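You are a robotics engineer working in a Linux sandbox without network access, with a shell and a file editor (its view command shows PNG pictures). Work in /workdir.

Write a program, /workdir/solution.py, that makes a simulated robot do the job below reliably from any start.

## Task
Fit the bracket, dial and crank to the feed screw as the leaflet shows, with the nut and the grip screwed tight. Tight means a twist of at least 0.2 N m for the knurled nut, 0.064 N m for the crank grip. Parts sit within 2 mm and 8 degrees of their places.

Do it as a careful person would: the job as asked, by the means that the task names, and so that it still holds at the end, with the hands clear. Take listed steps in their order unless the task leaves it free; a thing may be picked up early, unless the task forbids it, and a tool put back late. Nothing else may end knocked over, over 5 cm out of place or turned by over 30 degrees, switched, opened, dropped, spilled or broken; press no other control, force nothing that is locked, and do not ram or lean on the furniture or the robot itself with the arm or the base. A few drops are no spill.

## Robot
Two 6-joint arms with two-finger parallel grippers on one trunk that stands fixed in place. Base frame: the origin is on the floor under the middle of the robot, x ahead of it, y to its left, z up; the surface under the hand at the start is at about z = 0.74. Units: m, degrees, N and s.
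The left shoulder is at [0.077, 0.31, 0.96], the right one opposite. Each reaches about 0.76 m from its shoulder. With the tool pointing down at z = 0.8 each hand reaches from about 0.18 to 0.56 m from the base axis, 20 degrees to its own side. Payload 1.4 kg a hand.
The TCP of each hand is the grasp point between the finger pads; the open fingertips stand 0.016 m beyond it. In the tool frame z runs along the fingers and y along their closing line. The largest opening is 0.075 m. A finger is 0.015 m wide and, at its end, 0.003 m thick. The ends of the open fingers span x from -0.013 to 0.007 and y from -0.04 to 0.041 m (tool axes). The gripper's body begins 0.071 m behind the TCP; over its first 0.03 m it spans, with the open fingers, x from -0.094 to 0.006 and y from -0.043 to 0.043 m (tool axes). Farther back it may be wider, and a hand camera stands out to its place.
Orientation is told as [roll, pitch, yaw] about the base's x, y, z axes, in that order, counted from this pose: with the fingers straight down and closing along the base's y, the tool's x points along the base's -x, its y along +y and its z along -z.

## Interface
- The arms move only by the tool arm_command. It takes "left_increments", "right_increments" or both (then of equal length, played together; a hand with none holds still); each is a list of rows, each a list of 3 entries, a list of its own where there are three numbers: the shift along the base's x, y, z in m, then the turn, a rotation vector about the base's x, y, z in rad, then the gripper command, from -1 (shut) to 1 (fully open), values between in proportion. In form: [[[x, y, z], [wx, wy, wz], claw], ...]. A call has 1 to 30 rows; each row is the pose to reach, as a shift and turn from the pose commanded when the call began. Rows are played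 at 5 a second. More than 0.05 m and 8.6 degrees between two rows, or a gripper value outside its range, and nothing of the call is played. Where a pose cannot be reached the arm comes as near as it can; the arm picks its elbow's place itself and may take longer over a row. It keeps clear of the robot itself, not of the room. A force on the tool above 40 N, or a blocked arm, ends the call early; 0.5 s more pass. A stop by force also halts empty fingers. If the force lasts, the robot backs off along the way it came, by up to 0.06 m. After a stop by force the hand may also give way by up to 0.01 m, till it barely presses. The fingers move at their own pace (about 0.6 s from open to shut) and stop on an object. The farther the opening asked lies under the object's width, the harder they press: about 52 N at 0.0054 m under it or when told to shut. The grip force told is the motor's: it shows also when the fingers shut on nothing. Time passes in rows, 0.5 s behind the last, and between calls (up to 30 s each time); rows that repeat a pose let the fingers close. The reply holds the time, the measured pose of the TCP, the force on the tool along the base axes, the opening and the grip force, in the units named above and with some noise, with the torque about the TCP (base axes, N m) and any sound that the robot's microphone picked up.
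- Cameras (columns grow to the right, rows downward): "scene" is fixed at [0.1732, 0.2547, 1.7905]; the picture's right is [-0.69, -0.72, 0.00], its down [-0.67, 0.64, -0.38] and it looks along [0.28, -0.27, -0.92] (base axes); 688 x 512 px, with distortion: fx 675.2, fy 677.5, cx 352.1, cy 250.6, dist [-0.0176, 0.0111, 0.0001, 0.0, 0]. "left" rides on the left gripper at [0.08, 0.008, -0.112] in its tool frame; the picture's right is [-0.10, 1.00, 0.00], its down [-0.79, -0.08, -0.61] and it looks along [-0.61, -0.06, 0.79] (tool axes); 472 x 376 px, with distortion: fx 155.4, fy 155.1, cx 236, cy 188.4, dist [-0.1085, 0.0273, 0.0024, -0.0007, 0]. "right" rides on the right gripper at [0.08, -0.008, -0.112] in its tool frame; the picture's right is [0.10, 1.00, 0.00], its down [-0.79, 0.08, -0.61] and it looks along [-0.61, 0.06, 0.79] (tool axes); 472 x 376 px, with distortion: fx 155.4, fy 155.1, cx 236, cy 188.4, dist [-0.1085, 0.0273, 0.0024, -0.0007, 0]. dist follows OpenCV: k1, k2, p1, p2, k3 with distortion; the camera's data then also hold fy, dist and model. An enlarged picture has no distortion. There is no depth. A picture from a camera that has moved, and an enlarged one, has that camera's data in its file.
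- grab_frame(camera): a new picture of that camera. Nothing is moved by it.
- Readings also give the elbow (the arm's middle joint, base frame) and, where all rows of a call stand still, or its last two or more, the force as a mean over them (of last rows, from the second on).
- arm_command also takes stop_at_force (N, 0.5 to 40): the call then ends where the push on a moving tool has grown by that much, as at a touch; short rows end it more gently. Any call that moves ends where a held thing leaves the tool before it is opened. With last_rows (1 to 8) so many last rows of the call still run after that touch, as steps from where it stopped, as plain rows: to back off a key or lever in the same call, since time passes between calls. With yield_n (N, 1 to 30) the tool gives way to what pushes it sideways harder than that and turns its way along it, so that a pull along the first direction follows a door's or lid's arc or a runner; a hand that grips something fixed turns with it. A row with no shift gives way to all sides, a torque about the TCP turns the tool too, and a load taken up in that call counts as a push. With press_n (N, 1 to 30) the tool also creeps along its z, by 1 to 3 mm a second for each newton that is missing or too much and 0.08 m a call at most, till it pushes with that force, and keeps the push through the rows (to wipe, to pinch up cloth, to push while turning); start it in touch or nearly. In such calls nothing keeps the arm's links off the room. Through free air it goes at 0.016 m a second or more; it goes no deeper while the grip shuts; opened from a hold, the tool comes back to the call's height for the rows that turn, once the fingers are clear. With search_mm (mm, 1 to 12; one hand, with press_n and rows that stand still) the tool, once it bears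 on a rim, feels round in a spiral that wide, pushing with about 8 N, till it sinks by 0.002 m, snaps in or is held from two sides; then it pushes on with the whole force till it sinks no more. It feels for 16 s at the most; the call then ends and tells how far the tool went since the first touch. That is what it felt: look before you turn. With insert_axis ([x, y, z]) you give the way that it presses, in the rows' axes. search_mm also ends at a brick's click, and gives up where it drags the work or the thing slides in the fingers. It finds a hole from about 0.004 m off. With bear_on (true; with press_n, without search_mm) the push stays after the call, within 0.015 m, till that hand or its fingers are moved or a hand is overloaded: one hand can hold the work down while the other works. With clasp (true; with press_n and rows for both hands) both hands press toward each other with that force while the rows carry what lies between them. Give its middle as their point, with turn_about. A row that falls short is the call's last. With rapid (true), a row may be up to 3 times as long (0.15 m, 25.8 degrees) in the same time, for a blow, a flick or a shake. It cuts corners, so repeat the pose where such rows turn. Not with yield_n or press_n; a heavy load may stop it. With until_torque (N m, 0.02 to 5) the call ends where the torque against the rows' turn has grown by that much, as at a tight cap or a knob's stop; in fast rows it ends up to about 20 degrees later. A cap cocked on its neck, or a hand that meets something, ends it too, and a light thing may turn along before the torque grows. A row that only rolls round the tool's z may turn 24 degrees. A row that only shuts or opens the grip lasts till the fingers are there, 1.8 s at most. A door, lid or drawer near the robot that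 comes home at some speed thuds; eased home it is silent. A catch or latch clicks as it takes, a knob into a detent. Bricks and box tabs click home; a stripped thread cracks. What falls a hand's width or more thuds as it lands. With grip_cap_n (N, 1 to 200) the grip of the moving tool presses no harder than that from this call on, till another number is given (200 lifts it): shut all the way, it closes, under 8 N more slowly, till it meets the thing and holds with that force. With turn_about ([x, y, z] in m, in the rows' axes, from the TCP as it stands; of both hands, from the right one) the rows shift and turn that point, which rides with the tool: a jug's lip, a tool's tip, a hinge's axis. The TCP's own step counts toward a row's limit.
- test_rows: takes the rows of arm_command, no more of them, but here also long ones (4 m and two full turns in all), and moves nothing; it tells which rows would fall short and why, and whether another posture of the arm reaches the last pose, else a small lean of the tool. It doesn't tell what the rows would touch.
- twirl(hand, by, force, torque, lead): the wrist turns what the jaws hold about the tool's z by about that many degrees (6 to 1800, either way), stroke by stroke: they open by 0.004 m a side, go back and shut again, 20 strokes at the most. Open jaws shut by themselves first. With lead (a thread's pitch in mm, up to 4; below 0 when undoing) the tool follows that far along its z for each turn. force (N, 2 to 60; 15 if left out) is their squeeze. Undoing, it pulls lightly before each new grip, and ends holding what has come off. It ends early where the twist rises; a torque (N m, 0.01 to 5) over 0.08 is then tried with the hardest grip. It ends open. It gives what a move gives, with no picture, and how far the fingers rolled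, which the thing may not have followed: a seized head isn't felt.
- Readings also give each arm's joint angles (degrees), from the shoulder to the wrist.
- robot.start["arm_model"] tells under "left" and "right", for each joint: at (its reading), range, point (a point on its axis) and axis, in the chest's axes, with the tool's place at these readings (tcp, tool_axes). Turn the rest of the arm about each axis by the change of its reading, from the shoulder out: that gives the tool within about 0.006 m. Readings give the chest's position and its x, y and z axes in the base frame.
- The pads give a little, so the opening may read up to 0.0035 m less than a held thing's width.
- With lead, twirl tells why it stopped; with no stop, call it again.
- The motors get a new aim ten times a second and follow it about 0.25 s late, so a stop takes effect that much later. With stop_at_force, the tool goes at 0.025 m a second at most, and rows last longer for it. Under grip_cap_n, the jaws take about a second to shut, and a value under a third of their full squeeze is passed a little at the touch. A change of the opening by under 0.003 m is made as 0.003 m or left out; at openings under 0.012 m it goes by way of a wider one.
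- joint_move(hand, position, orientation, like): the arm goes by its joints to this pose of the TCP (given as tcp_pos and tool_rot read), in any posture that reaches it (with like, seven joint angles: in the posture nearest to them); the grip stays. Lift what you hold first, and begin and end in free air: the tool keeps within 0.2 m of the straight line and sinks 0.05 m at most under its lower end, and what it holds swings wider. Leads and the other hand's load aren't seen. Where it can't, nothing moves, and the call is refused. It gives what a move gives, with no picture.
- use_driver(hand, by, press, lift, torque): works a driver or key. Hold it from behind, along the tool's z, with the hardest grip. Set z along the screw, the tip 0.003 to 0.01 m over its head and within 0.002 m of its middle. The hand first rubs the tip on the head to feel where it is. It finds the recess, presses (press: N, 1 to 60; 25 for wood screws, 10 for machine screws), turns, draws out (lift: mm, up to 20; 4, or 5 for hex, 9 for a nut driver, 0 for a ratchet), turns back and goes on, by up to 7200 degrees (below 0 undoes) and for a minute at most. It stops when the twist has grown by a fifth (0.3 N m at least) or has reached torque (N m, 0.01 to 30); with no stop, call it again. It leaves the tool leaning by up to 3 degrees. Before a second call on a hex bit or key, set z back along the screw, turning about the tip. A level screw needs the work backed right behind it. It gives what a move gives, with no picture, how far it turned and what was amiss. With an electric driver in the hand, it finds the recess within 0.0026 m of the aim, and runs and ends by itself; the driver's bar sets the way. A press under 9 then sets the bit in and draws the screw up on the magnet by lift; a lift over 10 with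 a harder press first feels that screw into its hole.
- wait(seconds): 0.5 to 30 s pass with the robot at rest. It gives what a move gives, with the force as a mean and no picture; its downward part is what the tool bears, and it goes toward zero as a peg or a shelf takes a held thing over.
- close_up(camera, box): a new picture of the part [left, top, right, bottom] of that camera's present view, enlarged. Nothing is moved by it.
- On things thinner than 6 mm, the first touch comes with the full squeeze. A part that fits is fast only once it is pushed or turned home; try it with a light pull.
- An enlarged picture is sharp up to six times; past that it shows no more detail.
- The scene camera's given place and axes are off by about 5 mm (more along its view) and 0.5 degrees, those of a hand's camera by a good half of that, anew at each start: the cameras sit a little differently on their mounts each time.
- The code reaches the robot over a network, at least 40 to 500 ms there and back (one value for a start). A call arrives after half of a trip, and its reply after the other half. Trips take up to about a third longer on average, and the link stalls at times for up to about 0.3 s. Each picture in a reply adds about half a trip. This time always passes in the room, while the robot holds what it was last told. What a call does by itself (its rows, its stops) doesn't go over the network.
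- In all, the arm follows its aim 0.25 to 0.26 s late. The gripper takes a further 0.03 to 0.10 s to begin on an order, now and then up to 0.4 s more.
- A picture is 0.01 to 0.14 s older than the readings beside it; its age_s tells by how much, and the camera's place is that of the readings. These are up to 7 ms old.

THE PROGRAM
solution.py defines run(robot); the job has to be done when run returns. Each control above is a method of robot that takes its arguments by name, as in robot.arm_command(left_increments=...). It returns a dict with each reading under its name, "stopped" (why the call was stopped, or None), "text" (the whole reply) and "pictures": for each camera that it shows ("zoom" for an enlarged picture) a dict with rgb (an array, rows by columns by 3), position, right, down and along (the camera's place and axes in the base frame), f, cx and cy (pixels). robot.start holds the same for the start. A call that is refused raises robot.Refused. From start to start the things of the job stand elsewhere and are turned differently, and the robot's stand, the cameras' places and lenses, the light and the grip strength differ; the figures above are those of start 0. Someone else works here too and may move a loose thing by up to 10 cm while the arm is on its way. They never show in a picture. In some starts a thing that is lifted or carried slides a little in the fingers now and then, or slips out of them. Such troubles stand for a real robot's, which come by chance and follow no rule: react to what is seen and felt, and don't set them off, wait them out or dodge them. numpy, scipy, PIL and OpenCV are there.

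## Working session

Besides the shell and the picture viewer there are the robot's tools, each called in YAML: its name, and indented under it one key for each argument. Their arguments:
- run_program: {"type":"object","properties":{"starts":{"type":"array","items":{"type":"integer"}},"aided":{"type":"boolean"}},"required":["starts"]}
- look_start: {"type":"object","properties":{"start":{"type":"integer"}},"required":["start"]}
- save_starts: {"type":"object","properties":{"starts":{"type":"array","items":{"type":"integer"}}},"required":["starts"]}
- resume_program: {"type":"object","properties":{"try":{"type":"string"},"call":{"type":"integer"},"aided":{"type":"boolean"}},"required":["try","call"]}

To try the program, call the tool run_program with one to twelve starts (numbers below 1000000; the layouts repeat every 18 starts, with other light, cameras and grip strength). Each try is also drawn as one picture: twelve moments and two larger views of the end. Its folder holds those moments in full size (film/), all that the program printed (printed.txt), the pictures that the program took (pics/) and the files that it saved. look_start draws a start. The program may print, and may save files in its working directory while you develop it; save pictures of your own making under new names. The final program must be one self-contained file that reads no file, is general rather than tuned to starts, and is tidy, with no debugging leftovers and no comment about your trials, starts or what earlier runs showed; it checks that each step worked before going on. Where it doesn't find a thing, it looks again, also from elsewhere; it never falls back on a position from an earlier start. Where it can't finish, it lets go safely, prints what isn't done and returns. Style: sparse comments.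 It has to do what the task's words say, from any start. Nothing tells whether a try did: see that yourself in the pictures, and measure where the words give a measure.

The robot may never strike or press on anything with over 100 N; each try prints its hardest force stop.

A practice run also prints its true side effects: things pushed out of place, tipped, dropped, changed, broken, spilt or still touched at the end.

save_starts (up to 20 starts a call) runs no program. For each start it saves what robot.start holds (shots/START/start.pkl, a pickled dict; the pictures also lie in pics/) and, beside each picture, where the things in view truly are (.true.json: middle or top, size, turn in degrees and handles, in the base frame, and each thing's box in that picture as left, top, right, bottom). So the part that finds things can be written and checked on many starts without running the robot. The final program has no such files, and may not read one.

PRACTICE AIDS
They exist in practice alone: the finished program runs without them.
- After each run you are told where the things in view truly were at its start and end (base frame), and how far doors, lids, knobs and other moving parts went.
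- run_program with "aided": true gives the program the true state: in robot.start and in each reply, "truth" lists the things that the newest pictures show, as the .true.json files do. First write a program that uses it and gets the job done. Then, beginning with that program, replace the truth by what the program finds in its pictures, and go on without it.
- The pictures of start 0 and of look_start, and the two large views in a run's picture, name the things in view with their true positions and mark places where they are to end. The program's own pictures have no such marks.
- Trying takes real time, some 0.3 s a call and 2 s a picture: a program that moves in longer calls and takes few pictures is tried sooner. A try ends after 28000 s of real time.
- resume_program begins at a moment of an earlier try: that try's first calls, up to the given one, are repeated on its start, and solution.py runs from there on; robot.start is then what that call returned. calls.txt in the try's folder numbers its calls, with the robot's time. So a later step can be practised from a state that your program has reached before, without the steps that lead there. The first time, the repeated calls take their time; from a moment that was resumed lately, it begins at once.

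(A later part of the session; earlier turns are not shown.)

```bash
cd /workdir && cat src/h_work.py src/i_job.py
```

```text
class Handler(Planner):
    """Picks parts up, measures them in the hand and sets them down."""

    def glide(self, arm, goal, step=0.005, within=1.2 * MM):
        """Goes to a pose nearly above or below, trimming the lag on the way. False if it is held up."""
        level = raised(goal, max(0, arm.pose[2, 3] - goal[2, 3]))
        off = gap(level, arm.pose)
        if norm(off[:2]) > 0.008 or norm(off[3:]) > 0.07:
            arm.follow([level], 0.01, 0.05)
        aim = arm.readings([goal])[0]
        drop = aim[2, 3] - arm.read[2, 3]
        count = int(abs(drop) / step) + 1
        for k in range(1, count + 4):
            want = raised(aim, -drop * max(1 - k / count, 0))
            move = gap(want, arm.read)
            if k > count and norm(move[:3]) < within:
                break
            if norm(move[:3]) > 0.03 or norm(move[3:]) > 0.12:
                return False
            for again in (False, True):
                if arm.steer(want):
                    return False
                note("  glide", arm.pose[2, 3] - BOARD_TOP, gap(want, arm.read), gap(arm.command, arm.read)[:3], arm.force / 1e3)
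                off = gap(arm.read, want)
                if (drop > 0 or off[2] < 0.003) and (again or not arm.load or norm(off[:2]) < 1.3 * MM):
                    break
            else:
                return False
        return arm.read[2, 3] - aim[2, 3] < 0.0025

    def in_sight(self, arm, tool, part, pose):
        """The share of a part at that pose that no other thing hides from a hand's camera."""
        arm.lens.T = tool @ arm.mount
        return arm.lens.clear(apply(pose, part.kind.shape.edges[::3, 0]), self.landmarks() + self.bodies(part)).mean()

    def find_held(self, arm, part, views, loose, pivots, others):
        """Updates how a part sits between the fingers; it may have slid or pivoted there."""
        pose, (across, axis, along) = arm.pose @ arm.held, arm.pose[:3, :3].T

        def attempt(turns, slides):
            guesses = [nudge(pose, np.r_[across * a + along * b, axis * turn], apply(arm.pose, PAD))
                       for turn in turns for a in slides for b in slides]
            return locate(views, part.kind.shape, guesses, 0.006, spread(loose, loose, 0.2, 0.2), others, axis * pivots)

        T, support = attempt([0], [0])
        for enough, turns, slides in [(0.68, np.arange(-4, 5) * 0.035, [0]), (0.58, np.arange(-4, 5) * 0.15, np.arange(-2, 3) * 0.009)]:
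            if support < enough and pivots > 0.03:
                wider = attempt(turns, slides)
                if wider[1] > support + 0.05:
                    T, support = wider
        note("held", support, gap(T, pose), "at", apply(inv(self.base), T[:3, 3]), tilt_of(T), views=views, bodies=[(part.kind.shape, T), *others])
        if support > 0.48:
            part.pose, arm.held = T, inv(arm.pose) @ T
        return support > 0.48

    def in_hand(self, arm, part, pivots=0.05):
        part.pose = arm.pose @ arm.held
        view = self.dress(arm.zoom(part.corners(0.008)), arm)
        return self.find_held(arm, part, [view], 2, pivots, self.landmarks() + self.bodies(part))

    def overlook(self, arm, tool, part, carried=False):
        """The lowest pose above a grasp from which the hand's camera has the part in sight."""
        poses = [arm.above(tool, rise) for rise in (0.035, 0.06, 0.08)]
        shown = [self.in_sight(arm, T, part, T @ arm.held if carried else part.pose) for T in poses]
        return poses[np.argmax(np.minimum(shown, 0.85))]

    def approach(self, arm, part, G):
        """Brings the open fingers round a part."""
        kind, threaded = part.kind, self.threaded(part)
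        arm.jaws(gape(kind) * MM)
        self.travel(arm, arm.above(part.pose @ G, 0.035) if threaded else self.overlook(arm, part.pose @ G, part))
        self.look(arm)
        if not threaded:
            tilt = min((0, *RESTS.get(kind, ())), key=lambda t: abs(t - tilt_of(part.pose)))
            pose, support = self.measure(self.dress(arm.zoom(part.corners(0.015)), arm), part, 0.012, tilt=tilt)
            if support < 0.55:
                raise Lost(f"the {kind.name} isn't where it was")
            if not kind.period:
                pose = pose @ frame(R=rot_z(yaw_of(inv(pose) @ part.pose)))
            moved, part.pose = gap(pose, part.pose), pose
            note("moved", moved)
            if norm(moved[:3]) > 0.015 or norm(moved[3:]) > 0.25:
                raise Trouble(f"the {kind.name} lies otherwise than it seemed")
        if gap(arm.pose, part.pose @ G)[2] > 0.045:
            arm.follow([raised(part.pose @ G, 0.025)], 0.01, 0.05)
        for _ in range(2):
            free = self.glide(arm, part.pose @ G, 0.008)
            arm.held = inv(arm.pose) @ part.pose
            hidden = not threaded and self.in_sight(arm, arm.pose, part, part.pose) < 0.5
            if not (hidden or self.in_hand(arm, part, 0.02) or threaded) or not free and gap(arm.pose, part.pose @ G)[2] > 0.004:
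                raise Lost(f"the fingers didn't get round the {kind.name}")
            if norm(gap(part.pose @ G, arm.pose)[:3] * [1, 1, 2]) < 2.5 * MM:
                break

    def take(self, arm, part, G):
        self.approach(arm, part, G)
        threaded = self.threaded(part)
        arm.jaws(0, grip_cap_n=25)
        note("width", arm.width * 1e3, self.robot.last[arm.side + "_grasp_force"])
        if not -4 < arm.width / MM - part.kind.width < 3:
            raise Lost(f"the fingers didn't close on the {part.kind.name}")
        arm.load, arm.held, arm.taken = part, inv(arm.pose) @ part.pose, arm.pose
        if not threaded:
            arm.follow([raised(arm.pose, 0.02), self.overlook(arm, arm.pose, part, True)], 0.01)
            if not self.in_hand(arm, part):
                raise Trouble(f"the {part.kind.name} sits oddly in the fingers")
        note("grasp miss", gap(arm.held, inv(G)))

    def let_go(self, arm):
        kind, arm.load = arm.load.kind if arm.load else None, None
        arm.jaws(max(gape(kind) * MM if kind else 0, min(arm.width + 0.014 * (arm.claw < -0.9), 0.075)))

    def release(self, arm, rise):
        self.let_go(arm)
        arm.follow([arm.above(arm.pose, rise)], 0.02)

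    def set_down(self, arm, target):
        part = arm.load
        for _ in range(3):
            self.travel(arm, raised(target, 0.02) @ inv(arm.held))
            self.look(arm)
            self.in_hand(arm, part)
            self.glide(arm, raised(target, 0.5 * MM) @ inv(arm.held), within=1.5 * MM)
            if gap(part.pose, target)[2] < 0.005:
                break
        self.let_go(arm)
        arm.follow([raised(arm.pose, 0.02), self.overlook(arm, arm.pose, part)], 0.02)
        tilt = min((0, *RESTS.get(part.kind, ())), key=lambda t: abs(t - tilt_of(target)))
        part.pose, support = self.measure(self.dress(arm.zoom(part.corners(0.02)), arm), part, 0.012, tilt=tilt)
        truth(self, TRUE[part.kind])
        if support < 0.55:
            raise Lost(f"the {part.kind.name} didn't stay where it was set down")

    def put_aside(self, arm):
        """Frees a hand that holds a part, on the screw or on the board."""
        part, G = arm.load, inv(arm.held)
        if self.threaded(part, 0.004 if part.kind in THREADS else 0.008):
            return self.release(arm, 0.2 - part.seat)
        if norm(gap(part.pose, self.seat(part))[:2]) < 0.02:
            arm.follow([arm.above(arm.pose, max(0.005, BOARD_TOP + entry(part) + 0.02 - part.pose[2, 3]))], 0.01)
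        if part.kind is GRIP and tilt_of(part.home) < 10:
            targets = [frame(part.home[:3, 3], rot_z(yaw)) for yaw in range(0, 360, 15)]
            ease = self.pick_ease(arm, part, [T @ G for T in targets])
            if ease.max() > 0:
                return self.set_down(arm, targets[ease.argmax()])
        for spot in self.free_spots(part)[:40]:
            for _, target in self.puts(arm, part, G, spot):
                return self.set_down(arm, target)
        back = arm.taken @ arm.held
        self.set_down(arm, raised(back, max(0, lowest(part.kind, part.home) - lowest(part.kind, back))))


class Arc:
    """The way of a hand round a part on its thread, with the turns at which a stroke pauses."""

    def __init__(self, arm, grasp, base, yaws, door, foot):
        self.arm, self.grasp, self.axes = arm, grasp, base[:3, :3]
        self.yaw = self.door = door     # the turn at which the hand can come and go
        self.stops = np.linspace(yaws[0], yaws[-1], int((yaws[0] - yaws[-1]) / 40) + 2)
        self.feet = np.tile(foot, (len(self.stops), 1))     # where the hand finds the part from each
        self.idle = np.zeros(len(self.stops))               # the twist that the joints' friction shows there

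    def foot(self, yaw):
        return np.array([np.interp(-yaw, -self.stops, c) for c in self.feet.T])

    def tool(self, yaw):
        return frame(self.foot(yaw), self.axes @ rot_z(yaw)) @ self.grasp

    def turn(self, yaw, lift=0.0, sink=0.0):
        shares = np.linspace(0, 1, int(abs(yaw - self.yaw) / 6) + 2)
        poses = [raised(self.tool(self.yaw + s * (yaw - self.yaw)), lift - s * sink) for s in shares]
        self.yaw, self.feet = yaw, self.feet - UP * sink
        return self.arm.swing(poses, hold=1)

    def twist(self):
        """The torque on the hand about the part's axis."""
        return self.arm.moment[2] + np.cross(self.arm.pose[:3, 3] - self.foot(self.yaw), self.arm.force)[2]


class Fitter(Handler):
    """Sets parts on the screw, with the free hand's camera watching from the side."""

    def watch(self, arm, tools, point):
        """Brings the free hand's camera to where it sees the point across the working hand's line of sight."""
        helper, ahead = self.other(arm), heading_of(tools[0])
        poses = [helper.pose]
        for heading, far, high, pitch, squint in product(range(-110, 111, 20), (0.22, 0.27, 0.33), (0.03, 0.09),
                                                         (30, 50), (-35, 0, 35)):
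            if heading * helper.sign < 35 and abs(wrap(heading - ahead, 180)) > 35:
                R = hand_axes(heading + squint, pitch)
                poses.append(frame(point + rot_z(heading) @ [-far, 0, high] - R @ helper.mount[:3, 3], R))
        rays = point - (poses @ helper.mount)[:, :3, 3]
        across = np.abs(np.cross(unit(rays), rot_z(ahead)[:, 0])[:, 2])
        merit = (across - 1.5 * np.linalg.norm(rays, axis=1) + 0.1 * np.minimum(helper.room(poses) - 5, 0)
                 + 20 * np.minimum(self.clearance(poses, hand_balls(75), np.r_[self.obstacles(), self.SPINDLE]) - 0.04, 0)
                 + 20 * np.minimum(self.apart(helper.balls(poses), arm.balls(tools)) - 0.065, 0))
        merit[0] += 0.15
        points = point + np.array(list(product((-1, 0, 1), (-1, 0, 1), (-2, -1, 0, 1)))) * 0.022
        best = -np.inf, None
        for i in np.argsort(-merit)[:40]:
            helper.lens.T = poses[i] @ helper.mount
            best = max(best, (merit[i] + helper.lens.clear(points, [(hand(75), poses[i])]).mean(), i))
        note("watch", best[1], best[0], across[best[1]], norm(rays[best[1]]))
        if helper.opening < 70:
            helper.jaws(0.075)
        if best[1]:
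            self.travel(helper, poses[best[1]], polite=True)
            self.look(helper)

    def register(self, view, shape, pose, others, reach, loose):
        """Sets a camera's place right by a thing whose place is known."""
        T, support = locate([view], shape, [pose], reach, loose, others, least=0.02)
        note("  sight", support, gap(T, pose)[:3])
        if support > 0.35:
            view.T = pose @ inv(T) @ view.T

    def sights(self, arms, part, points):
        """Enlarged pictures, each with its camera's place set right by the stack and then by what the part goes on."""
        stack = [p for p in self.parts if p.fitted and p is not part and p.kind not in (CRANK, WASHER)]
        whole = Group([(SCREW, np.eye(4)), *((p.kind.shape, inv(self.base) @ p.pose) for p in stack)])
        rest = [(BOARD, self.base), *(p.body for p in self.parts if p.pose is not None and p not in stack)]
        if part.kind in THREADS:
            points = np.r_[points, apply(self.base, [(x, y, 0.138) for x in (-0.02, 0.02) for y in (-0.02, 0.02)])]
        for a in arms:
            if np.abs(a.q - a.fixes[-1][0]).max() > 0.35:
                self.look(a)
        views = [self.dress(a.zoom(points), a) for a in arms]
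        for v in views:
            self.register(v, whole, self.base, rest, 0.004, spread(1.5, 1.5, 0.01, 0.01))
        shape, pose = SCREW, self.base
        if part.kind is GRIP:
            self.find_standing(self.crank, views)
            shape, pose = self.crank.body
        for v in views:
            others = [b for b in self.landmarks() + self.bodies() if b[0] is not shape]
            self.register(v, shape, pose, others, 0.001, spread(0.5, 0.2, 0.01, 0.01))
        return views

    def gauge(self, arm, pivots):
        """Measures the held part against what it goes on, from both hands. Returns by how much it was off."""
        part = arm.load
        part.pose = arm.pose @ arm.held
        before, mouth = gap(part.pose, self.seat(part)), np.r_[self.seat(part)[:2, 3], BOARD_TOP + entry(part)]
        points = np.r_[part.corners(0.006), [mouth, np.r_[mouth[:2], min(mouth[2], part.pose[2, 3]) - 0.025]]]
        views = self.sights([arm, self.other(arm)], part, points)
        stack = [(SCREW, self.base), *(p.body for p in self.parts if p.fitted)]
        seen = self.find_held(arm, part, views, 3, pivots, stack)
        truth(self, TRUE[part.kind])
        if not seen and not self.threaded(part):
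            raise Trouble(f"the {part.kind.name} can't be made out over its place")
        return norm((gap(part.pose, self.seat(part)) - before)[:3])

    def find_standing(self, part, views, fall=0.0):
        """Measures a part that stands on the screw and may have fallen by up to `fall`. False if it isn't seen."""
        kind, others = part.kind, self.landmarks() + self.bodies(part)

        def attempt(guesses, reach, shift, z, tilt):
            return locate(views, kind.shape, guesses, reach, spread(shift, z, tilt, 4 if kind.period else 0), others)

        pose, support = attempt([raised(part.pose, -d) @ frame(R=rot_z(turn)) for d in np.linspace(0, fall, int(fall / 0.004) + 1)
                                 for turn in (range(-9, 10, 2) if kind.period else [0])], 0.004, 0.7, 3, 2)
        if support < 0.75:
            seated = attempt([self.seat(part, yaw_of(inv(self.base) @ pose))], 0, 0.7, 0.7, 2)
            cocked = attempt([nudge(pose, np.r_[0, 0, 0, rot_z(way)[:, 0] * lean])
                              for way in range(0, 360, 45) for lean in (0.07, 0.14)], 0.004, 2, 3, 3)
            note("  first, seated, cocked", support, seated[1], cocked[1])
            pose, support = max((pose, support), seated, (cocked[0], cocked[1] - 0.08), key=lambda f: f[1])
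        note("inspect", kind.name, support, gap(pose, self.seat(part)), views=views, bodies=[(kind.shape, pose)])
        truth(self, TRUE[kind])
        if support > 0.52:
            part.pose = pose
        return support > 0.52

    def inspect(self, part, arms, fall=0.0):
        views = self.sights(arms, part, np.r_[part.corners(0.008), part.corners(0.008) - UP * fall])
        return self.find_standing(part, views, fall)

    def release_height(self, arm, yaw):
        """How low the held part's foot can go before it or the fingertips meet something."""
        part = arm.load
        if part.kind in THREADS:
            return entry(part) - 5.5 * MM
        if part.kind is CRANK and abs(wrap(yaw + 90)) > 10:
            return 0.1645
        x, y, z = apply(inv(arm.held), FINGER_CORNER)
        aside = np.hypot(np.hypot(x, y) / MM, part.kind.width / 2)
        under = [p.seat + top * MM for p in self.parts if p.fitted for _, r, top in p.kind.bulk if r > aside - 3]
        return max(part.seat, max(under, default=0) + MM - z) + 0.5 * MM

    def check_hold(self, arm, yaw):
        part = arm.load
        if self.place_ease(arm, part, [self.seat(part, yaw) @ inv(arm.held)])[0] < -3:
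            raise Trouble(f"the {part.kind.name} has shifted too far in the fingers")

    def lower(self, arm, yaw):
        """Takes the held part down to where it can be let go, backing off and measuring anew where it catches."""
        part, top = arm.load, entry(arm.load) + 0.006
        narrows = 0.158 if part.kind in (DIAL, FIBRE) else 0.171    # just over where the bore becomes a close fit

        def go(height, shift=(0, 0), **options):
            pose = nudge(self.seat(part, yaw), np.r_[shift, height - part.seat, 0, 0, 0])
            return self.glide(arm, pose @ inv(arm.held), **options)

        # A touch from above drives the soft hand forward, so the aim is a little short.
        shifts = np.array([(-0.6, 0), (-0.6, 0), (-1.4, 0), (0.3, 0), (-0.6, 0.8), (-0.6, -0.8)]) * MM
        for tries, shift in enumerate(shifts @ rot_z(heading_of(arm.pose))[:2, :2].T):
            start = min(top, part.pose[2, 3] - BOARD_TOP + 0.011 * (tries > 0))
            for _ in range(3):
                self.check_hold(arm, yaw)
                go(start, shift)
                if self.gauge(arm, 0.05 if start > entry(part) else 0.02) < 1.5 * MM:
                    break
            low = self.release_height(arm, yaw)
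            for height in [narrows, low] if low + 0.004 < narrows < start - 0.004 else [low]:
                free = go(height, shift, within=1.5 * MM)
                self.gauge(arm, 0)
                aside = norm(gap(part.pose, self.seat(part))[:2])
                if part.pose[2, 3] - BOARD_TOP > height + 0.003 or height == low and aside > 0.002:
                    note("BLOCKED", free, height, aside * 1e3)
                    break
                if height > low and aside > 0.0013:
                    go(height, shift)
            else:
                return
        raise Trouble(f"the {part.kind.name} won't go down")

    def slide_on(self, arm, target):
        part, yaw = arm.load, yaw_of(inv(self.base) @ target)
        threaded = self.threaded(part)
        height = part.pose[2, 3] - BOARD_TOP + MM if threaded else entry(part) + 0.02

        def tool(z, turn=yaw):
            return raised(self.seat(part, turn), z - part.seat) @ inv(arm.held)

        self.check_hold(arm, yaw)
        if threaded:
            now = yaw_of(inv(self.base) @ part.pose)
            yaw = now + wrap(yaw - now) if part.kind.period else now
            path = [tool(height, turn) for turn in np.linspace(now, yaw, 8)]
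        else:
            self.travel(arm, tool(height))
            self.look(arm)
            path = [tool(height)]
        self.watch(arm, [*path[::-1], tool((height + part.seat) / 2, yaw), tool(part.seat, yaw)],
                   raised(self.seat(part), entry(part) - part.seat)[:3, 3])
        if threaded:
            arm.follow(path, 0.01, 0.06)
        self.gauge(arm, 0.05)
        self.lower(arm, yaw)
        if part.kind in THREADS:
            self.start_thread(arm, yaw)
        self.release(arm, 0.2 - (part.pose[2, 3] - BOARD_TOP) if part.kind is not GRIP else 0.035)
        self.check_seat(part, [arm] if part.kind in THREADS else self.arms)

    def check_seat(self, part, arms):
        seat = self.seat(part, yaw_of(inv(self.base) @ part.pose))
        part.pose = raised(seat, part.pose[2, 3] - seat[2, 3])
        if not self.inspect(part, arms, 0 if part.kind in THREADS else max(0, part.pose[2, 3] - seat[2, 3])):
            raise Lost(f"the {part.kind.name} isn't seen on the screw")
        yaw, off = yaw_of(inv(self.base) @ part.pose), gap(part.pose, seat)
        askew = part.kind.period and abs(wrap(yaw + 90, part.kind.period)) > 8
        cocked = tilt_of(part.pose) > (7 if part.kind in (CRANK, WASHER) else 4)
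        if part.kind not in THREADS and max(norm(off[:2]), abs(off[2])) < 0.002 and not askew and not cocked:
            part.pose, part.fitted = self.seat(part, yaw), True

    def start_thread(self, arm, yaw):
        """Gives the held part a first bit of a turn, so that it stands when let go."""
        part, G = arm.load, inv(arm.held)
        self.park(self.other(arm))
        yaws = self.sweep(arm, part, G)
        turn = float(np.clip(wrap(yaw - yaws[-1] - 90) + 90, 5, 70)) if len(yaws) else 5
        height = self.release_height(arm, yaw) - part.seat
        poses = [raised(self.seat(part, yaw - t), height - THREADS[part.kind].lead * t / 180) @ G for t in np.linspace(0, turn, 12)]
        arm.swing(poses, hold=1)
        note("start thread", turn, "M", arm.moment, arm.force / 1e3)
        self.let_go(arm)
        arm.swing([raised(T, 0.002) for T in poses[::-1]], hold=1)
        truth(self, TRUE[part.kind])

    def sight_foot(self, arc, part, yaw):
        """By how much the part stands off where the arc has it."""
        arm, foot = arc.arm, arc.foot(yaw)
        arm.held = inv(arm.pose) @ frame(foot, self.base[:3, :3])
        return part.pose[:3, 3] - foot if self.in_hand(arm, part, 0) else np.zeros(3)

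    def feel_out(self, part):
        """Takes the open fingers round a part once, noting where it shows and what the bare turn takes."""
        arm, G, yaws = self.plan_strokes(part)
        note("strokes", arm.side, tilt_of(G @ frame(R=TOOL_DOWN)), yaws[0], yaws[-1])
        self.park(self.other(arm))
        height = part.pose[2, 3] - BOARD_TOP - part.seat
        room = arm.room([raised(self.seat(part, yaw) @ G, height + 0.035) for yaw in yaws])
        door = yaws[np.argmax(np.minimum(room, 6) - 0.01 * np.arange(len(yaws)))]
        part.pose = raised(self.seat(part, door), height)
        self.approach(arm, part, G)
        arc = Arc(arm, G, self.base, yaws, door, part.pose[:3, 3])
        arm.jaws((gape(part.kind) + 6) * MM)
        for i, yaw in enumerate(arc.stops):
            arc.turn(yaw)
            arc.idle[i] = arc.twist()
            arc.feet[i:] += self.sight_foot(arc, part, yaw)
            note(" dry", yaw, arc.idle[i], apply(inv(self.base), arc.feet[i]))
        return arc

    def stroke(self, arc, part):
        """Grips the part and turns it till the arc ends or it resists. Returns the last twist, and the stops passed."""
        arm, kind, thread = arc.arm, part.kind, THREADS[part.kind]
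        arc.turn(arc.stops[0], lift=0.003)
        arc.feet += 0.6 * np.clip(self.sight_foot(arc, part, arc.yaw), -0.003, 0.003)
        arm.steer(arm.readings([arc.tool(arc.yaw)])[0])
        arm.jaws(0, grip_cap_n=thread.squeeze)
        if abs(arm.width / MM - kind.width) > 4:
            raise Trouble(f"the fingers missed the {kind.name}")
        for i, yaw in enumerate(arc.stops[1:], 1):
            sink = thread.lead * (arc.yaw - yaw) / 360
            stopped = arc.turn(yaw, sink=sink)
            twist = arc.twist() - arc.idle[i]
            note("  piece", i, "twist", twist, "w", arm.width * 1e3, gap(arc.tool(yaw), arm.pose), arm.force / 1e3, stopped)
            if stopped or twist > 0.05 + 0.4 * thread.tight:
                arc.feet += UP * sink
                break
        arm.jaws((gape(kind) + 6) * MM)
        return twist, i

    def screw_down(self, part):
        """Turns a part home stroke by stroke, till it resists again and again with the twist asked."""
        kind, thread = part.kind, THREADS[part.kind]
        arc = self.feel_out(part)
        twists = []
        for _ in range(int(0.014 / thread.lead * 360 / np.ptp(arc.stops))):
            twist, passed = self.stroke(arc, part)
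            truth(self, TRUE[kind])
            twists = [*twists, twist] if passed == 1 else []
            if len(twists) >= 4:
                break
        arc.turn(arc.door, lift=0.003)
        part.pose = raised(self.seat(part), arc.feet[:, 2].mean() - BOARD_TOP - part.seat)
        seen = self.inspect(part, [arc.arm])
        self.release(arc.arm, 0.035)
        note("twists", twists)
        if not seen or part.pose[2, 3] - BOARD_TOP - part.seat > 0.0018 or max(twists, default=0) < thread.tight:
            raise Trouble(f"the {kind.name} isn't tight yet")
        part.pose, part.fitted = self.seat(part), True


class Job(Fitter):
    def prepare(self):
        self.find_board()
        for arm in self.arms:
            self.calibrate(arm)
        self.survey(self.parts)

    def advance(self, part):
        """One step with a part: onto the screw, down its thread, or to a handier place."""
        if part.kind in THREADS and self.threaded(part):
            return self.screw_down(part)
        plan = self.plan(part, part.pose)
        ferry = None if self.threaded(part) or plan and plan.merit >= 1 else self.plan_ferry(part)
        if ferry and (not plan or ferry.merit > plan.merit + 1):
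            plan = ferry
        if not plan:
            raise Trouble(f"no hand can take the {part.kind.name} where it lies")
        note("PLAN", part.kind.name, "ferry" if plan is ferry else "", plan.arm.side, plan.merit, "pitch", tilt_of(plan.grasp @ frame(R=TOOL_DOWN)), heading_of(part.pose @ plan.grasp), heading_of(plan.target @ plan.grasp))
        part.home = part.pose
        self.take(plan.arm, part, plan.grasp)
        if plan is ferry:
            self.set_down(plan.arm, plan.target)
        else:
            self.slide_on(plan.arm, plan.target)

    def free_hands(self):
        for arm in self.arms:
            if arm.load:
                self.put_aside(arm)
            elif arm.claw < -0.9 or self.clearance([arm.pose], hand_balls(arm.opening), np.r_[self.obstacles(), self.SPINDLE])[0] < 0.015:
                self.release(arm, 0.04)

    def search(self, part):
        """Finds a part anew: on the screw if it was last near there, else round where it was."""
        near, seat = self.base[:3, 3] if part.pose is None else part.pose[:3, 3], self.seat(part)
        if part.pose is not None and norm((near - seat[:3, 3])[:2]) < 0.02 and near[2] > seat[2, 3] - 0.01:
            part.pose = raised(self.seat(part, yaw_of(part.pose)), min(near[2] - BOARD_TOP, entry(part) - 0.005) - part.seat)
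            try:
                return self.check_seat(part, self.arms)
            except Lost:
                pass
        part.pose = None
        self.survey([part], near)

    def fit(self, part):
        trouble, lost = None, part.pose is None
        for _ in range(12):
            try:
                checkpoint(self, f"p{self.parts.index(part)}_{_}")
                if trouble:
                    self.free_hands()
                if lost:
                    self.search(part)
                lost = False
                if part.pose is None:
                    raise Lost(f"the {part.kind.name} wasn't found")
                if not part.fitted:
                    self.advance(part)
                trouble = None
                if part.fitted:
                    return
            except (Trouble, self.robot.Refused) as e:
                if isinstance(e, Lost) and part.pose is None:
                    raise
                trouble, lost = e, lost or isinstance(e, Lost) or trouble is not None
                note("TROUBLE", type(e).__name__, e)
                truth(self, TRUE[part.kind])
                raise_in_dev(self)
        raise trouble or Trouble(f"the {part.kind.name} doesn't sit in its place")


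def run(robot):
    job = Job(Counted(robot))
    try:
        job.prepare()
        for part in job.parts:
            job.fit(part)
    except (Trouble, robot.Refused) as trouble:
        print(f"Stopped: {trouble}. Not done:", ", ".join(p.kind.name for p in job.parts if not p.fitted))
        note("GAVE UP", trouble)
    try:
        job.free_hands()
        if job.base is not None:
            for arm in job.arms:
                job.park(arm)
    except (Trouble, robot.Refused) as trouble:
        print(f"The hands aren't quite clear: {trouble}")
```

```bash
cd /workdir && cat runs/041_start54/printed.txt | head; grep -v "glide\|  sight" runs/041_start54/notes.txt | cut -c1-190 | head -170
```

```text
1s CHECKPOINT p9_0 call 721 t 0
2s PLAN grip  right 11.9 pitch 45.0 -10.0 71.1
2s travel right [487.0 -349.5 834.9] [29.4 7.6 7.6]
2s look right 0.828 [-0.9 3.1 -0.0 0.2 -0.0 -0.1] #1
2s measure grip 0 (0.807 0.550) [1.8 -270.8 3.4] 0.805 0.000 #2
2s moved [2.4 -0.9 -2.0 0.2 0.8 0.0]
2s held 0.939 [-2.1 1.2 0.4 -0.0 -0.0 -0.0] at [0.2 -269.7 4.1] 0.765 #3
2s width 16.4 24.9
2s held 0.819 [-0.1 -1.1 0.9 0.1 0.5 0.0] at [0.6 -270.6 39.2] 1.302 #4
2s grasp miss [0.7 0.2 -2.2 0.3 0.2 -0.1]
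2s travel right [485.9 -125.0 977.3] [32.9 17.0 17.0]
2s look right 0.703 [1.2 0.7 0.1 0.0 0.3 0.0] #5
2s watch 88 1.567 0.975 0.272
2s travel left [301.2 -116.9 938.7] [132.9 61.2 72.8]
3s look left 0.620 [-0.0 -0.3 0.7 0.1 0.1 -0.0] #6
3s   first, seated, cocked 0.745 0.743 0.668
3s inspect crank 0.745 [0.1 0.1 -0.0 0.2 -0.0 -96.8] #7 #8
3s    TRUE crank arm [-2.0 -14.0 158.0] foot/top [152.0 164.0] tilt 0 yaw -97.0
3s held 0.811 [0.4 -1.2 -0.3 -0.9 0.3 0.0] at [-1.2 -47.2 185.1] 1.693 #9 #10
3s    TRUE crank grip [-1.0 -47.0 214.0] foot/top [184.0 243.0] tilt 1 yaw -10.0
3s    YAWS acket 89.0 k arm -97.0 d nut 134.0 screw -91.0
4s   first, seated, cocked 0.727 0.751 0.748
4s inspect crank 0.751 [0.2 0.0 0.1 -0.4 -0.3 -97.0] #11 #12
4s    TRUE crank arm [-2.0 -14.0 158.0] foot/top [152.0 164.0] tilt 0 yaw -97.0
4s held 0.822 [-0.4 0.2 -0.1 0.7 -0.2 -0.0] at [-4.9 -43.7 169.8] 0.081 #13 #14
4s    TRUE crank grip [-5.0 -44.0 198.0] foot/top [169.0 228.0] tilt 1 yaw -10.0
4s    YAWS acket 89.0 k arm -97.0 d nut 134.0 screw -91.0
5s   first, seated, cocked 0.701 0.746 0.687
5s inspect crank 0.746 [0.1 0.1 0.2 -0.6 0.4 -96.3] #15 #16
5s    TRUE crank arm [-1.0 -14.0 158.0] foot/top [152.0 164.0] tilt 0 yaw -97.0
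5s held 0.538 [-1.9 0.2 3.4 -0.0 0.0 0.0] at [-4.3 -38.3 164.9] 2.312 #17 #18
5s    TRUE crank grip [-4.0 -39.0 193.0] foot/top [163.0 223.0] tilt 7 yaw -9.000
5s    YAWS acket 90.0 k arm -97.0 d nut 134.0 screw -91.0
5s BLOCKED False 0.159 5.643
5s   first, seated, cocked 0.734 0.720 0.690
6s inspect crank 0.734 [0.3 0.0 0.3 -0.8 0.6 -96.6] #19 #20
6s    TRUE crank arm [-2.0 -14.0 158.0] foot/top [152.0 164.0] tilt 0 yaw -96.0
6s held 0.876 [0.4 -6.8 -2.0 -9.2 3.1 0.0] at [-4.9 -52.1 168.4] 9.296 #21 #22
6s    TRUE crank grip [-4.0 -48.0 197.0] foot/top [166.0 227.0] tilt 9 yaw -10.0
6s    YAWS acket 90.0 k arm -96.0 d nut 134.0 screw -91.0
6s   first, seated, cocked 0.742 0.747 0.679
6s inspect crank 0.747 [0.4 -0.0 0.2 -0.4 -0.1 -96.4] #23 #24
6s    TRUE crank arm [-2.0 -14.0 158.0] foot/top [152.0 164.0] tilt 0 yaw -96.0
7s held 0.871 [-0.1 -0.1 -0.6 -0.3 0.1 0.0] at [-5.4 -44.3 169.0] 1.112 #25 #26
7s    TRUE crank grip [-6.0 -44.0 198.0] foot/top [168.0 227.0] tilt 1 yaw -10.0
7s    YAWS acket 90.0 k arm -96.0 d nut 134.0 screw -91.0
7s look right 0.625 [0.8 1.3 0.1 -0.0 0.2 0.3] #27
7s   first, seated, cocked 0.722 0.726 0.680
7s inspect crank 0.726 [0.4 -0.0 -0.1 0.0 -0.4 -96.6] #28 #29
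7s    TRUE crank arm [-2.0 -14.0 158.0] foot/top [152.0 164.0] tilt 0 yaw -97.0
7s held 0.829 [-0.6 -0.2 0.6 -0.0 -0.0 0.0] at [-4.7 -44.0 159.5] 0.761 #30 #31
7s    TRUE crank grip [-6.0 -44.0 188.0] foot/top [159.0 217.0] tilt 2 yaw -10.0
7s    YAWS acket 90.0 k arm -97.0 d nut 134.0 screw -91.0
8s travel left [290.0 430.0 1030.0] [73.7 64.5 140.7]
8s start thread 70.0 M [70.0 -30.0 80.0] [-4.0 -2.6 -1.5]
8s    TRUE crank grip [-5.0 -44.0 187.0] foot/top [158.0 216.0] tilt 0 yaw -78.0
8s    YAWS acket 90.0 k arm -97.0 d nut 134.0 screw -91.0
8s   first, seated, cocked 0.716 0.731 0.769
8s inspect crank 0.731 [0.1 -0.0 -0.0 -0.2 -0.6 -96.1] #32
8s    TRUE crank arm [-2.0 -14.0 158.0] foot/top [152.0 164.0] tilt 0 yaw -97.0
8s inspect grip 0.861 [-0.1 -0.0 4.6 0.2 0.3 10.4] #33
8s    TRUE crank grip [-5.0 -44.0 187.0] foot/top [158.0 216.0] tilt 0 yaw -78.0
8s    YAWS acket 90.0 k arm -97.0 d nut 134.0 screw -91.0
8s CHECKPOINT p9_1 call 784 t 1211.7
8s strokes right 45.0 95.0 -45.0
8s travel right [481.1 -125.6 986.0] [17.4 7.3 7.3]
8s look right 0.739 [0.7 -0.1 -0.0 -0.1 0.1 -0.1] #34
9s held 0.876 [-0.9 0.8 0.8 -0.1 -0.1 0.0] at [-5.3 -43.2 159.3] 0.227 #35
9s held 0.845 [-0.1 -0.0 0.3 0.0 -0.0 0.0] at [-5.4 -43.0 159.4] 0.181 #36
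9s  dry 95.0 0.060 [-5.4 -43.0 159.4]
9s held 0.882 [0.6 0.1 0.0 0.0 0.0 -0.0] at [-4.5 -43.1 159.1] 0.171 #37
9s  dry 60.0 0.072 [-4.5 -43.1 159.1]
9s held 0.822 [0.3 0.7 -0.1 0.0 0.0 -0.0] at [-3.9 -42.5 159.1] 0.096 #38
9s  dry 25.0 0.082 [-3.9 -42.5 159.1]
9s held 0.832 [-0.5 0.5 -2.0 -0.0 -0.0 0.0] at [-4.3 -42.4 157.2] 0.127 #39
9s  dry -10.0 0.092 [-4.3 -42.4 157.2]
9s held 0.844 [-0.4 0.6 0.6 0.0 0.0 -0.0] at [-4.7 -42.1 157.7] 0.097 #40
9s  dry -45.0 0.058 [-4.7 -42.1 157.7]
9s held 0.787 [0.5 -1.2 -1.3 0.0 -0.0 0.0] at [-4.8 -44.1 158.0] 0.151 #41
9s   piece 1 twist 0.001 w 16.4 [-0.3 -0.6 -0.9 -0.3 0.1 0.0] [6.2 1.2 0.3] None
9s   piece 2 twist 0.029 w 16.4 [0.2 -0.3 -0.6 -0.1 0.0 -0.1] [1.6 -0.2 2.6] None
9s   piece 3 twist -0.026 w 16.4 [-0.0 -0.9 -1.2 -0.1 -0.1 -0.0] [-2.5 -2.5 -0.7] None
9s   piece 4 twist 0.037 w 16.4 [-0.2 0.7 -0.8 -0.1 0.1 -0.1] [-4.0 -4.8 0.4] None
9s    TRUE crank grip [-5.0 -44.0 186.0] foot/top [157.0 215.0] tilt 0 yaw 142.0
9s    YAWS acket 90.0 k arm -97.0 d nut 134.0 screw -91.0
9s held 0.750 [-0.1 -0.8 -0.4 0.0 -0.0 0.0] at [-5.0 -44.5 157.7] 0.159 #42
9s   piece 1 twist -0.018 w 15.2 [0.1 -0.3 -0.8 -0.2 -0.1 -0.1] [4.6 1.2 -1.0] None
9s   piece 2 twist -0.004 w 15.2 [0.8 -0.3 -0.6 -0.2 -0.1 -0.2] [4.6 1.6 1.3] None
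9s   piece 3 twist -0.034 w 15.2 [0.4 -0.5 -0.5 -0.3 0.1 -0.3] [-3.9 -2.9 0.1] None
9s   piece 4 twist 0.005 w 15.2 [-0.4 0.7 -0.4 -0.2 0.0 -0.2] [-5.1 -3.5 -0.4] None
9s    TRUE crank grip [-5.0 -44.0 186.0] foot/top [157.0 215.0] tilt 0 yaw 1.000
9s    YAWS acket 90.0 k arm -97.0 d nut 135.0 screw -91.0
10s held 0.855 [-0.1 -0.8 0.2 -0.0 -0.0 0.0] at [-5.1 -44.6 157.6] 0.169 #43
10s   piece 1 twist 0.038 w 16.4 [0.3 0.5 0.3 -0.2 -0.1 -0.0] [6.6 1.4 -0.2] None
10s   piece 2 twist 0.027 w 16.4 [1.2 0.3 0.3 -0.1 -0.4 -0.2] [-1.6 -0.3 -0.4] None
10s   piece 3 twist -0.022 w 16.4 [1.3 -0.7 0.6 -0.5 -0.1 -0.4] [-3.8 -2.6 -0.3] None
10s   piece 4 twist 0.026 w 16.4 [0.8 -0.4 0.5 -0.6 -0.1 0.0] [-4.5 -4.2 -0.4] None
10s    TRUE crank grip [-5.0 -44.0 185.0] foot/top [156.0 214.0] tilt 0 yaw -139.0
10s    YAWS acket 90.0 k arm -96.0 d nut 135.0 screw -91.0
10s held 0.867 [0.1 -0.4 -0.3 -0.0 -0.0 0.0] at [-5.1 -44.9 157.2] 0.085 #44
10s   piece 1 twist -0.011 w 15.2 [0.8 0.9 2.0 0.4 -0.6 -0.2] [6.2 1.6 -2.9] None
10s   piece 2 twist 0.020 w 15.2 [2.6 0.4 2.5 -0.0 -0.7 -0.1] [6.4 3.7 0.5] None
10s   piece 3 twist -0.015 w 15.2 [2.9 -1.4 2.5 -0.7 -0.8 -0.5] [-3.9 -2.5 -0.9] None
10s   piece 4 twist 0.024 w 15.2 [1.3 -1.8 2.1 -1.1 -0.7 0.2] [-3.4 -5.5 -2.9] None
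10s    TRUE crank grip [-5.0 -44.0 185.0] foot/top [156.0 214.0] tilt 0 yaw 82.0
10s    YAWS acket 90.0 k arm -97.0 d nut 135.0 screw -91.0
10s held 0.861 [0.3 -0.5 -0.0 -0.0 -0.0 0.0] at [-5.1 -45.3 156.8] 0.175 #45
10s   piece 1 twist -0.019 w 16.0 [0.2 0.1 -0.1 0.0 -0.1 -0.1] [3.2 1.9 -2.3] None
10s   piece 2 twist -0.004 w 16.0 [1.0 -0.4 -0.3 -0.1 -0.4 -0.3] [0.5 0.9 -0.5] None
10s   piece 3 twist 0.005 w 16.0 [0.5 -0.4 -0.0 -0.3 -0.1 -0.5] [-4.3 -2.3 -0.2] None
10s   piece 4 twist 0.002 w 16.0 [0.2 -0.4 0.2 -0.6 -0.1 -0.5] [-4.7 -3.0 -0.3] None
10s    TRUE crank grip [-5.0 -44.0 185.0] foot/top [156.0 214.0] tilt 0 yaw -58.0
10s    YAWS acket 90.0 k arm -96.0 d nut 135.0 screw -90.0
10s held 0.890 [0.4 -0.5 0.1 -0.0 -0.0 0.0] at [-4.7 -45.4 156.2] 0.177 #46
10s   piece 1 twist 0.015 w 15.2 [0.7 0.3 -0.2 0.0 -0.3 -0.0] [6.1 1.9 0.9] None
10s   piece 2 twist -0.006 w 15.2 [2.2 -0.3 0.3 -0.1 -0.5 -0.4] [3.5 1.6 1.4] None
10s   piece 3 twist -0.000 w 15.2 [1.8 -1.1 -0.2 -0.5 -0.5 -0.4] [-4.4 -2.0 -0.4] None
10s   piece 4 twist 0.005 w 15.2 [0.6 -0.8 -0.0 -0.7 -0.4 -0.3] [-3.9 -3.8 -1.7] None
10s    TRUE crank grip [-5.0 -44.0 184.0] foot/top [155.0 213.0] tilt 0 yaw 162.0
10s    YAWS acket 90.0 k arm -96.0 d nut 135.0 screw -90.0
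10s held 0.878 [0.1 -0.6 0.2 -0.0 -0.0 -0.0] at [-4.6 -45.4 155.9] 0.164 #47
10s   piece 1 twist -0.017 w 16.0 [0.4 -0.0 -0.7 0.1 0.0 -0.5] [6.1 2.1 -0.9] None
10s   piece 2 twist -0.022 w 16.0 [0.9 0.5 -0.8 0.2 -0.3 -0.4] [1.8 0.9 -1.2] None
10s   piece 3 twist -0.018 w 16.0 [0.7 0.3 -0.5 -0.1 -0.2 -0.5] [-4.9 -2.4 -1.8] None
10s   piece 4 twist 0.030 w 16.0 [0.1 -0.3 -0.5 -0.1 -0.3 -0.7] [-3.6 -3.3 -0.6] None
10s    TRUE crank grip [-5.0 -45.0 184.0] foot/top [155.0 213.0] tilt 0 yaw 23.0
10s    YAWS acket 91.0 k arm -96.0 d nut 136.0 screw -90.0
11s held 0.878 [-0.5 -0.1 0.1 -0.0 -0.0 0.0] at [-4.6 -45.7 155.4] 0.228 #48
11s   piece 1 twist 0.026 w 16.0 [0.9 0.5 0.8 0.2 -0.3 -0.1] [7.0 3.0 0.2] None
11s   piece 2 twist 0.016 w 16.0 [1.6 0.1 1.0 0.0 -0.8 -0.5] [4.5 1.9 0.7] None
11s   piece 3 twist 0.006 w 16.0 [2.1 -1.8 1.0 -0.4 -0.8 -0.6] [-2.2 -1.1 -0.3] None
11s   piece 4 twist 0.045 w 16.0 [1.2 -2.2 1.4 -0.7 -0.7 -0.4] [-2.4 -2.6 0.8] None
11s    TRUE crank grip [-5.0 -45.0 184.0] foot/top [155.0 213.0] tilt 0 yaw -116.0
11s    YAWS acket 90.0 k arm -96.0 d nut 136.0 screw -90.0
11s held 0.884 [-0.2 0.4 0.2 -0.0 -0.0 0.0] at [-4.8 -45.4 155.1] 0.193 #49
11s   piece 1 twist -0.004 w 15.6 [0.6 0.7 -0.2 -0.0 -0.2 -0.3] [5.5 2.2 0.2] None
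11s   piece 2 twist -0.013 w 15.6 [1.5 -0.0 -0.2 0.0 -0.6 -0.2] [2.7 1.0 0.4] None
11s   piece 3 twist 0.001 w 15.6 [1.0 -1.0 -0.2 -0.3 -0.6 -0.3] [-4.3 -3.2 -1.3] None
11s   piece 4 twist 0.016 w 15.6 [0.2 -1.3 -0.2 -0.7 -0.4 -0.2] [-4.3 -3.3 -1.2] None
11s    TRUE crank grip [-5.0 -45.0 183.0] foot/top [154.0 212.0] tilt 0 yaw 103.0
11s    YAWS acket 91.0 k arm -96.0 d nut 136.0 screw -90.0
11s held 0.878 [0.1 0.0 0.4 -0.0 -0.0 0.0] at [-4.5 -45.4 155.0] 0.195 #50
11s   piece 1 twist -0.019 w 16.4 [0.4 1.0 1.6 0.3 -0.3 -0.4] [6.8 2.3 0.0] None
11s   piece 2 twist -0.002 w 16.0 [1.8 1.0 1.6 0.3 -0.7 -0.5] [5.1 2.8 0.1] None
11s   piece 3 twist 0.081 w 16.0 [2.5 -1.0 1.7 -0.2 -0.8 -1.0] [-2.3 -2.8 0.0] None
11s    TRUE crank grip [-5.0 -45.0 183.0] foot/top [154.0 212.0] tilt 0 yaw -1.000
11s    YAWS acket 90.0 k arm -96.0 d nut 136.0 screw -90.0
11s held 0.860 [-0.7 -0.3 -0.1 -0.0 -0.0 -0.0] at [-4.9 -45.3 154.5] 0.175 #51
11s   piece 1 twist 0.169 w 16.0 [0.5 -0.6 0.4 0.1 0.2 -1.3] [6.6 3.0 0.2] None
11s    TRUE crank grip [-6.0 -44.0 183.0] foot/top [154.0 212.0] tilt 0 yaw -11.0
11s    YAWS acket 89.0 k arm -98.0 d nut 135.0 screw -91.0
11s held 0.854 [-1.0 0.2 0.3 -0.0 -0.0 0.0] at [-5.8 -44.8 154.7] 0.119 #52
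11s   piece 1 twist 0.188 w 16.0 [0.3 0.1 1.0 0.2 0.0 -1.2] [0.5 1.4 -6.1] None
11s    TRUE crank grip [-6.0 -44.0 183.0] foot/top [154.0 212.0] tilt 0 yaw -11.0
11s    YAWS acket 89.0 k arm -98.0 d nut 135.0 screw -91.0
11s held 0.878 [-1.1 -0.1 0.2 -0.0 -0.0 0.0] at [-6.0 -45.1 154.5] 0.190 #53
11s   piece 1 twist 0.203 w 16.0 [-0.7 -0.6 0.1 0.3 0.1 -1.5] [7.2 2.8 0.2] None
11s    TRUE crank grip [-6.0 -44.0 183.0] foot/top [154.0 212.0] tilt 0 yaw -11.0
11s    YAWS acket 89.0 k arm -98.0 d nut 135.0 screw -91.0
12s held 0.872 [0.9 0.9 1.8 -0.0 -0.0 0.0] at [-6.4 -44.4 154.5] 0.216 #54
12s   piece 1 twist 0.174 w 16.4 [0.5 -0.1 -0.6 0.3 0.4 -1.0] [5.6 0.6 -1.5] None
12s    TRUE crank grip [-6.0 -44.0 183.0] foot/top [154.0 212.0] tilt 0 yaw -11.0
12s    YAWS acket 89.0 k arm -98.0 d nut 135.0 screw -91.0
12s inspect crank 0.874 [-0.2 0.0 -0.3 -0.7 -0.0 -98.3] #55
12s    TRUE crank arm [-2.0 -14.0 158.0] foot/top [152.0 164.0] tilt 0 yaw -98.0
12s inspect grip 0.902 [0.2 -0.4 0.6 -0.8 -0.4 -0.0] #56
12s    TRUE crank grip [-6.0 -44.0 183.0] foot/top [154.0 212.0] tilt 0 yaw -11.0
12s    YAWS acket 89.0 k arm -98.0 d nut 135.0 screw -91.0
12s twists (0.169 0.188 0.203 0.174)
12s travel right [290.0 -430.0 1030.0] [16.6 16.6 140.7]
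```

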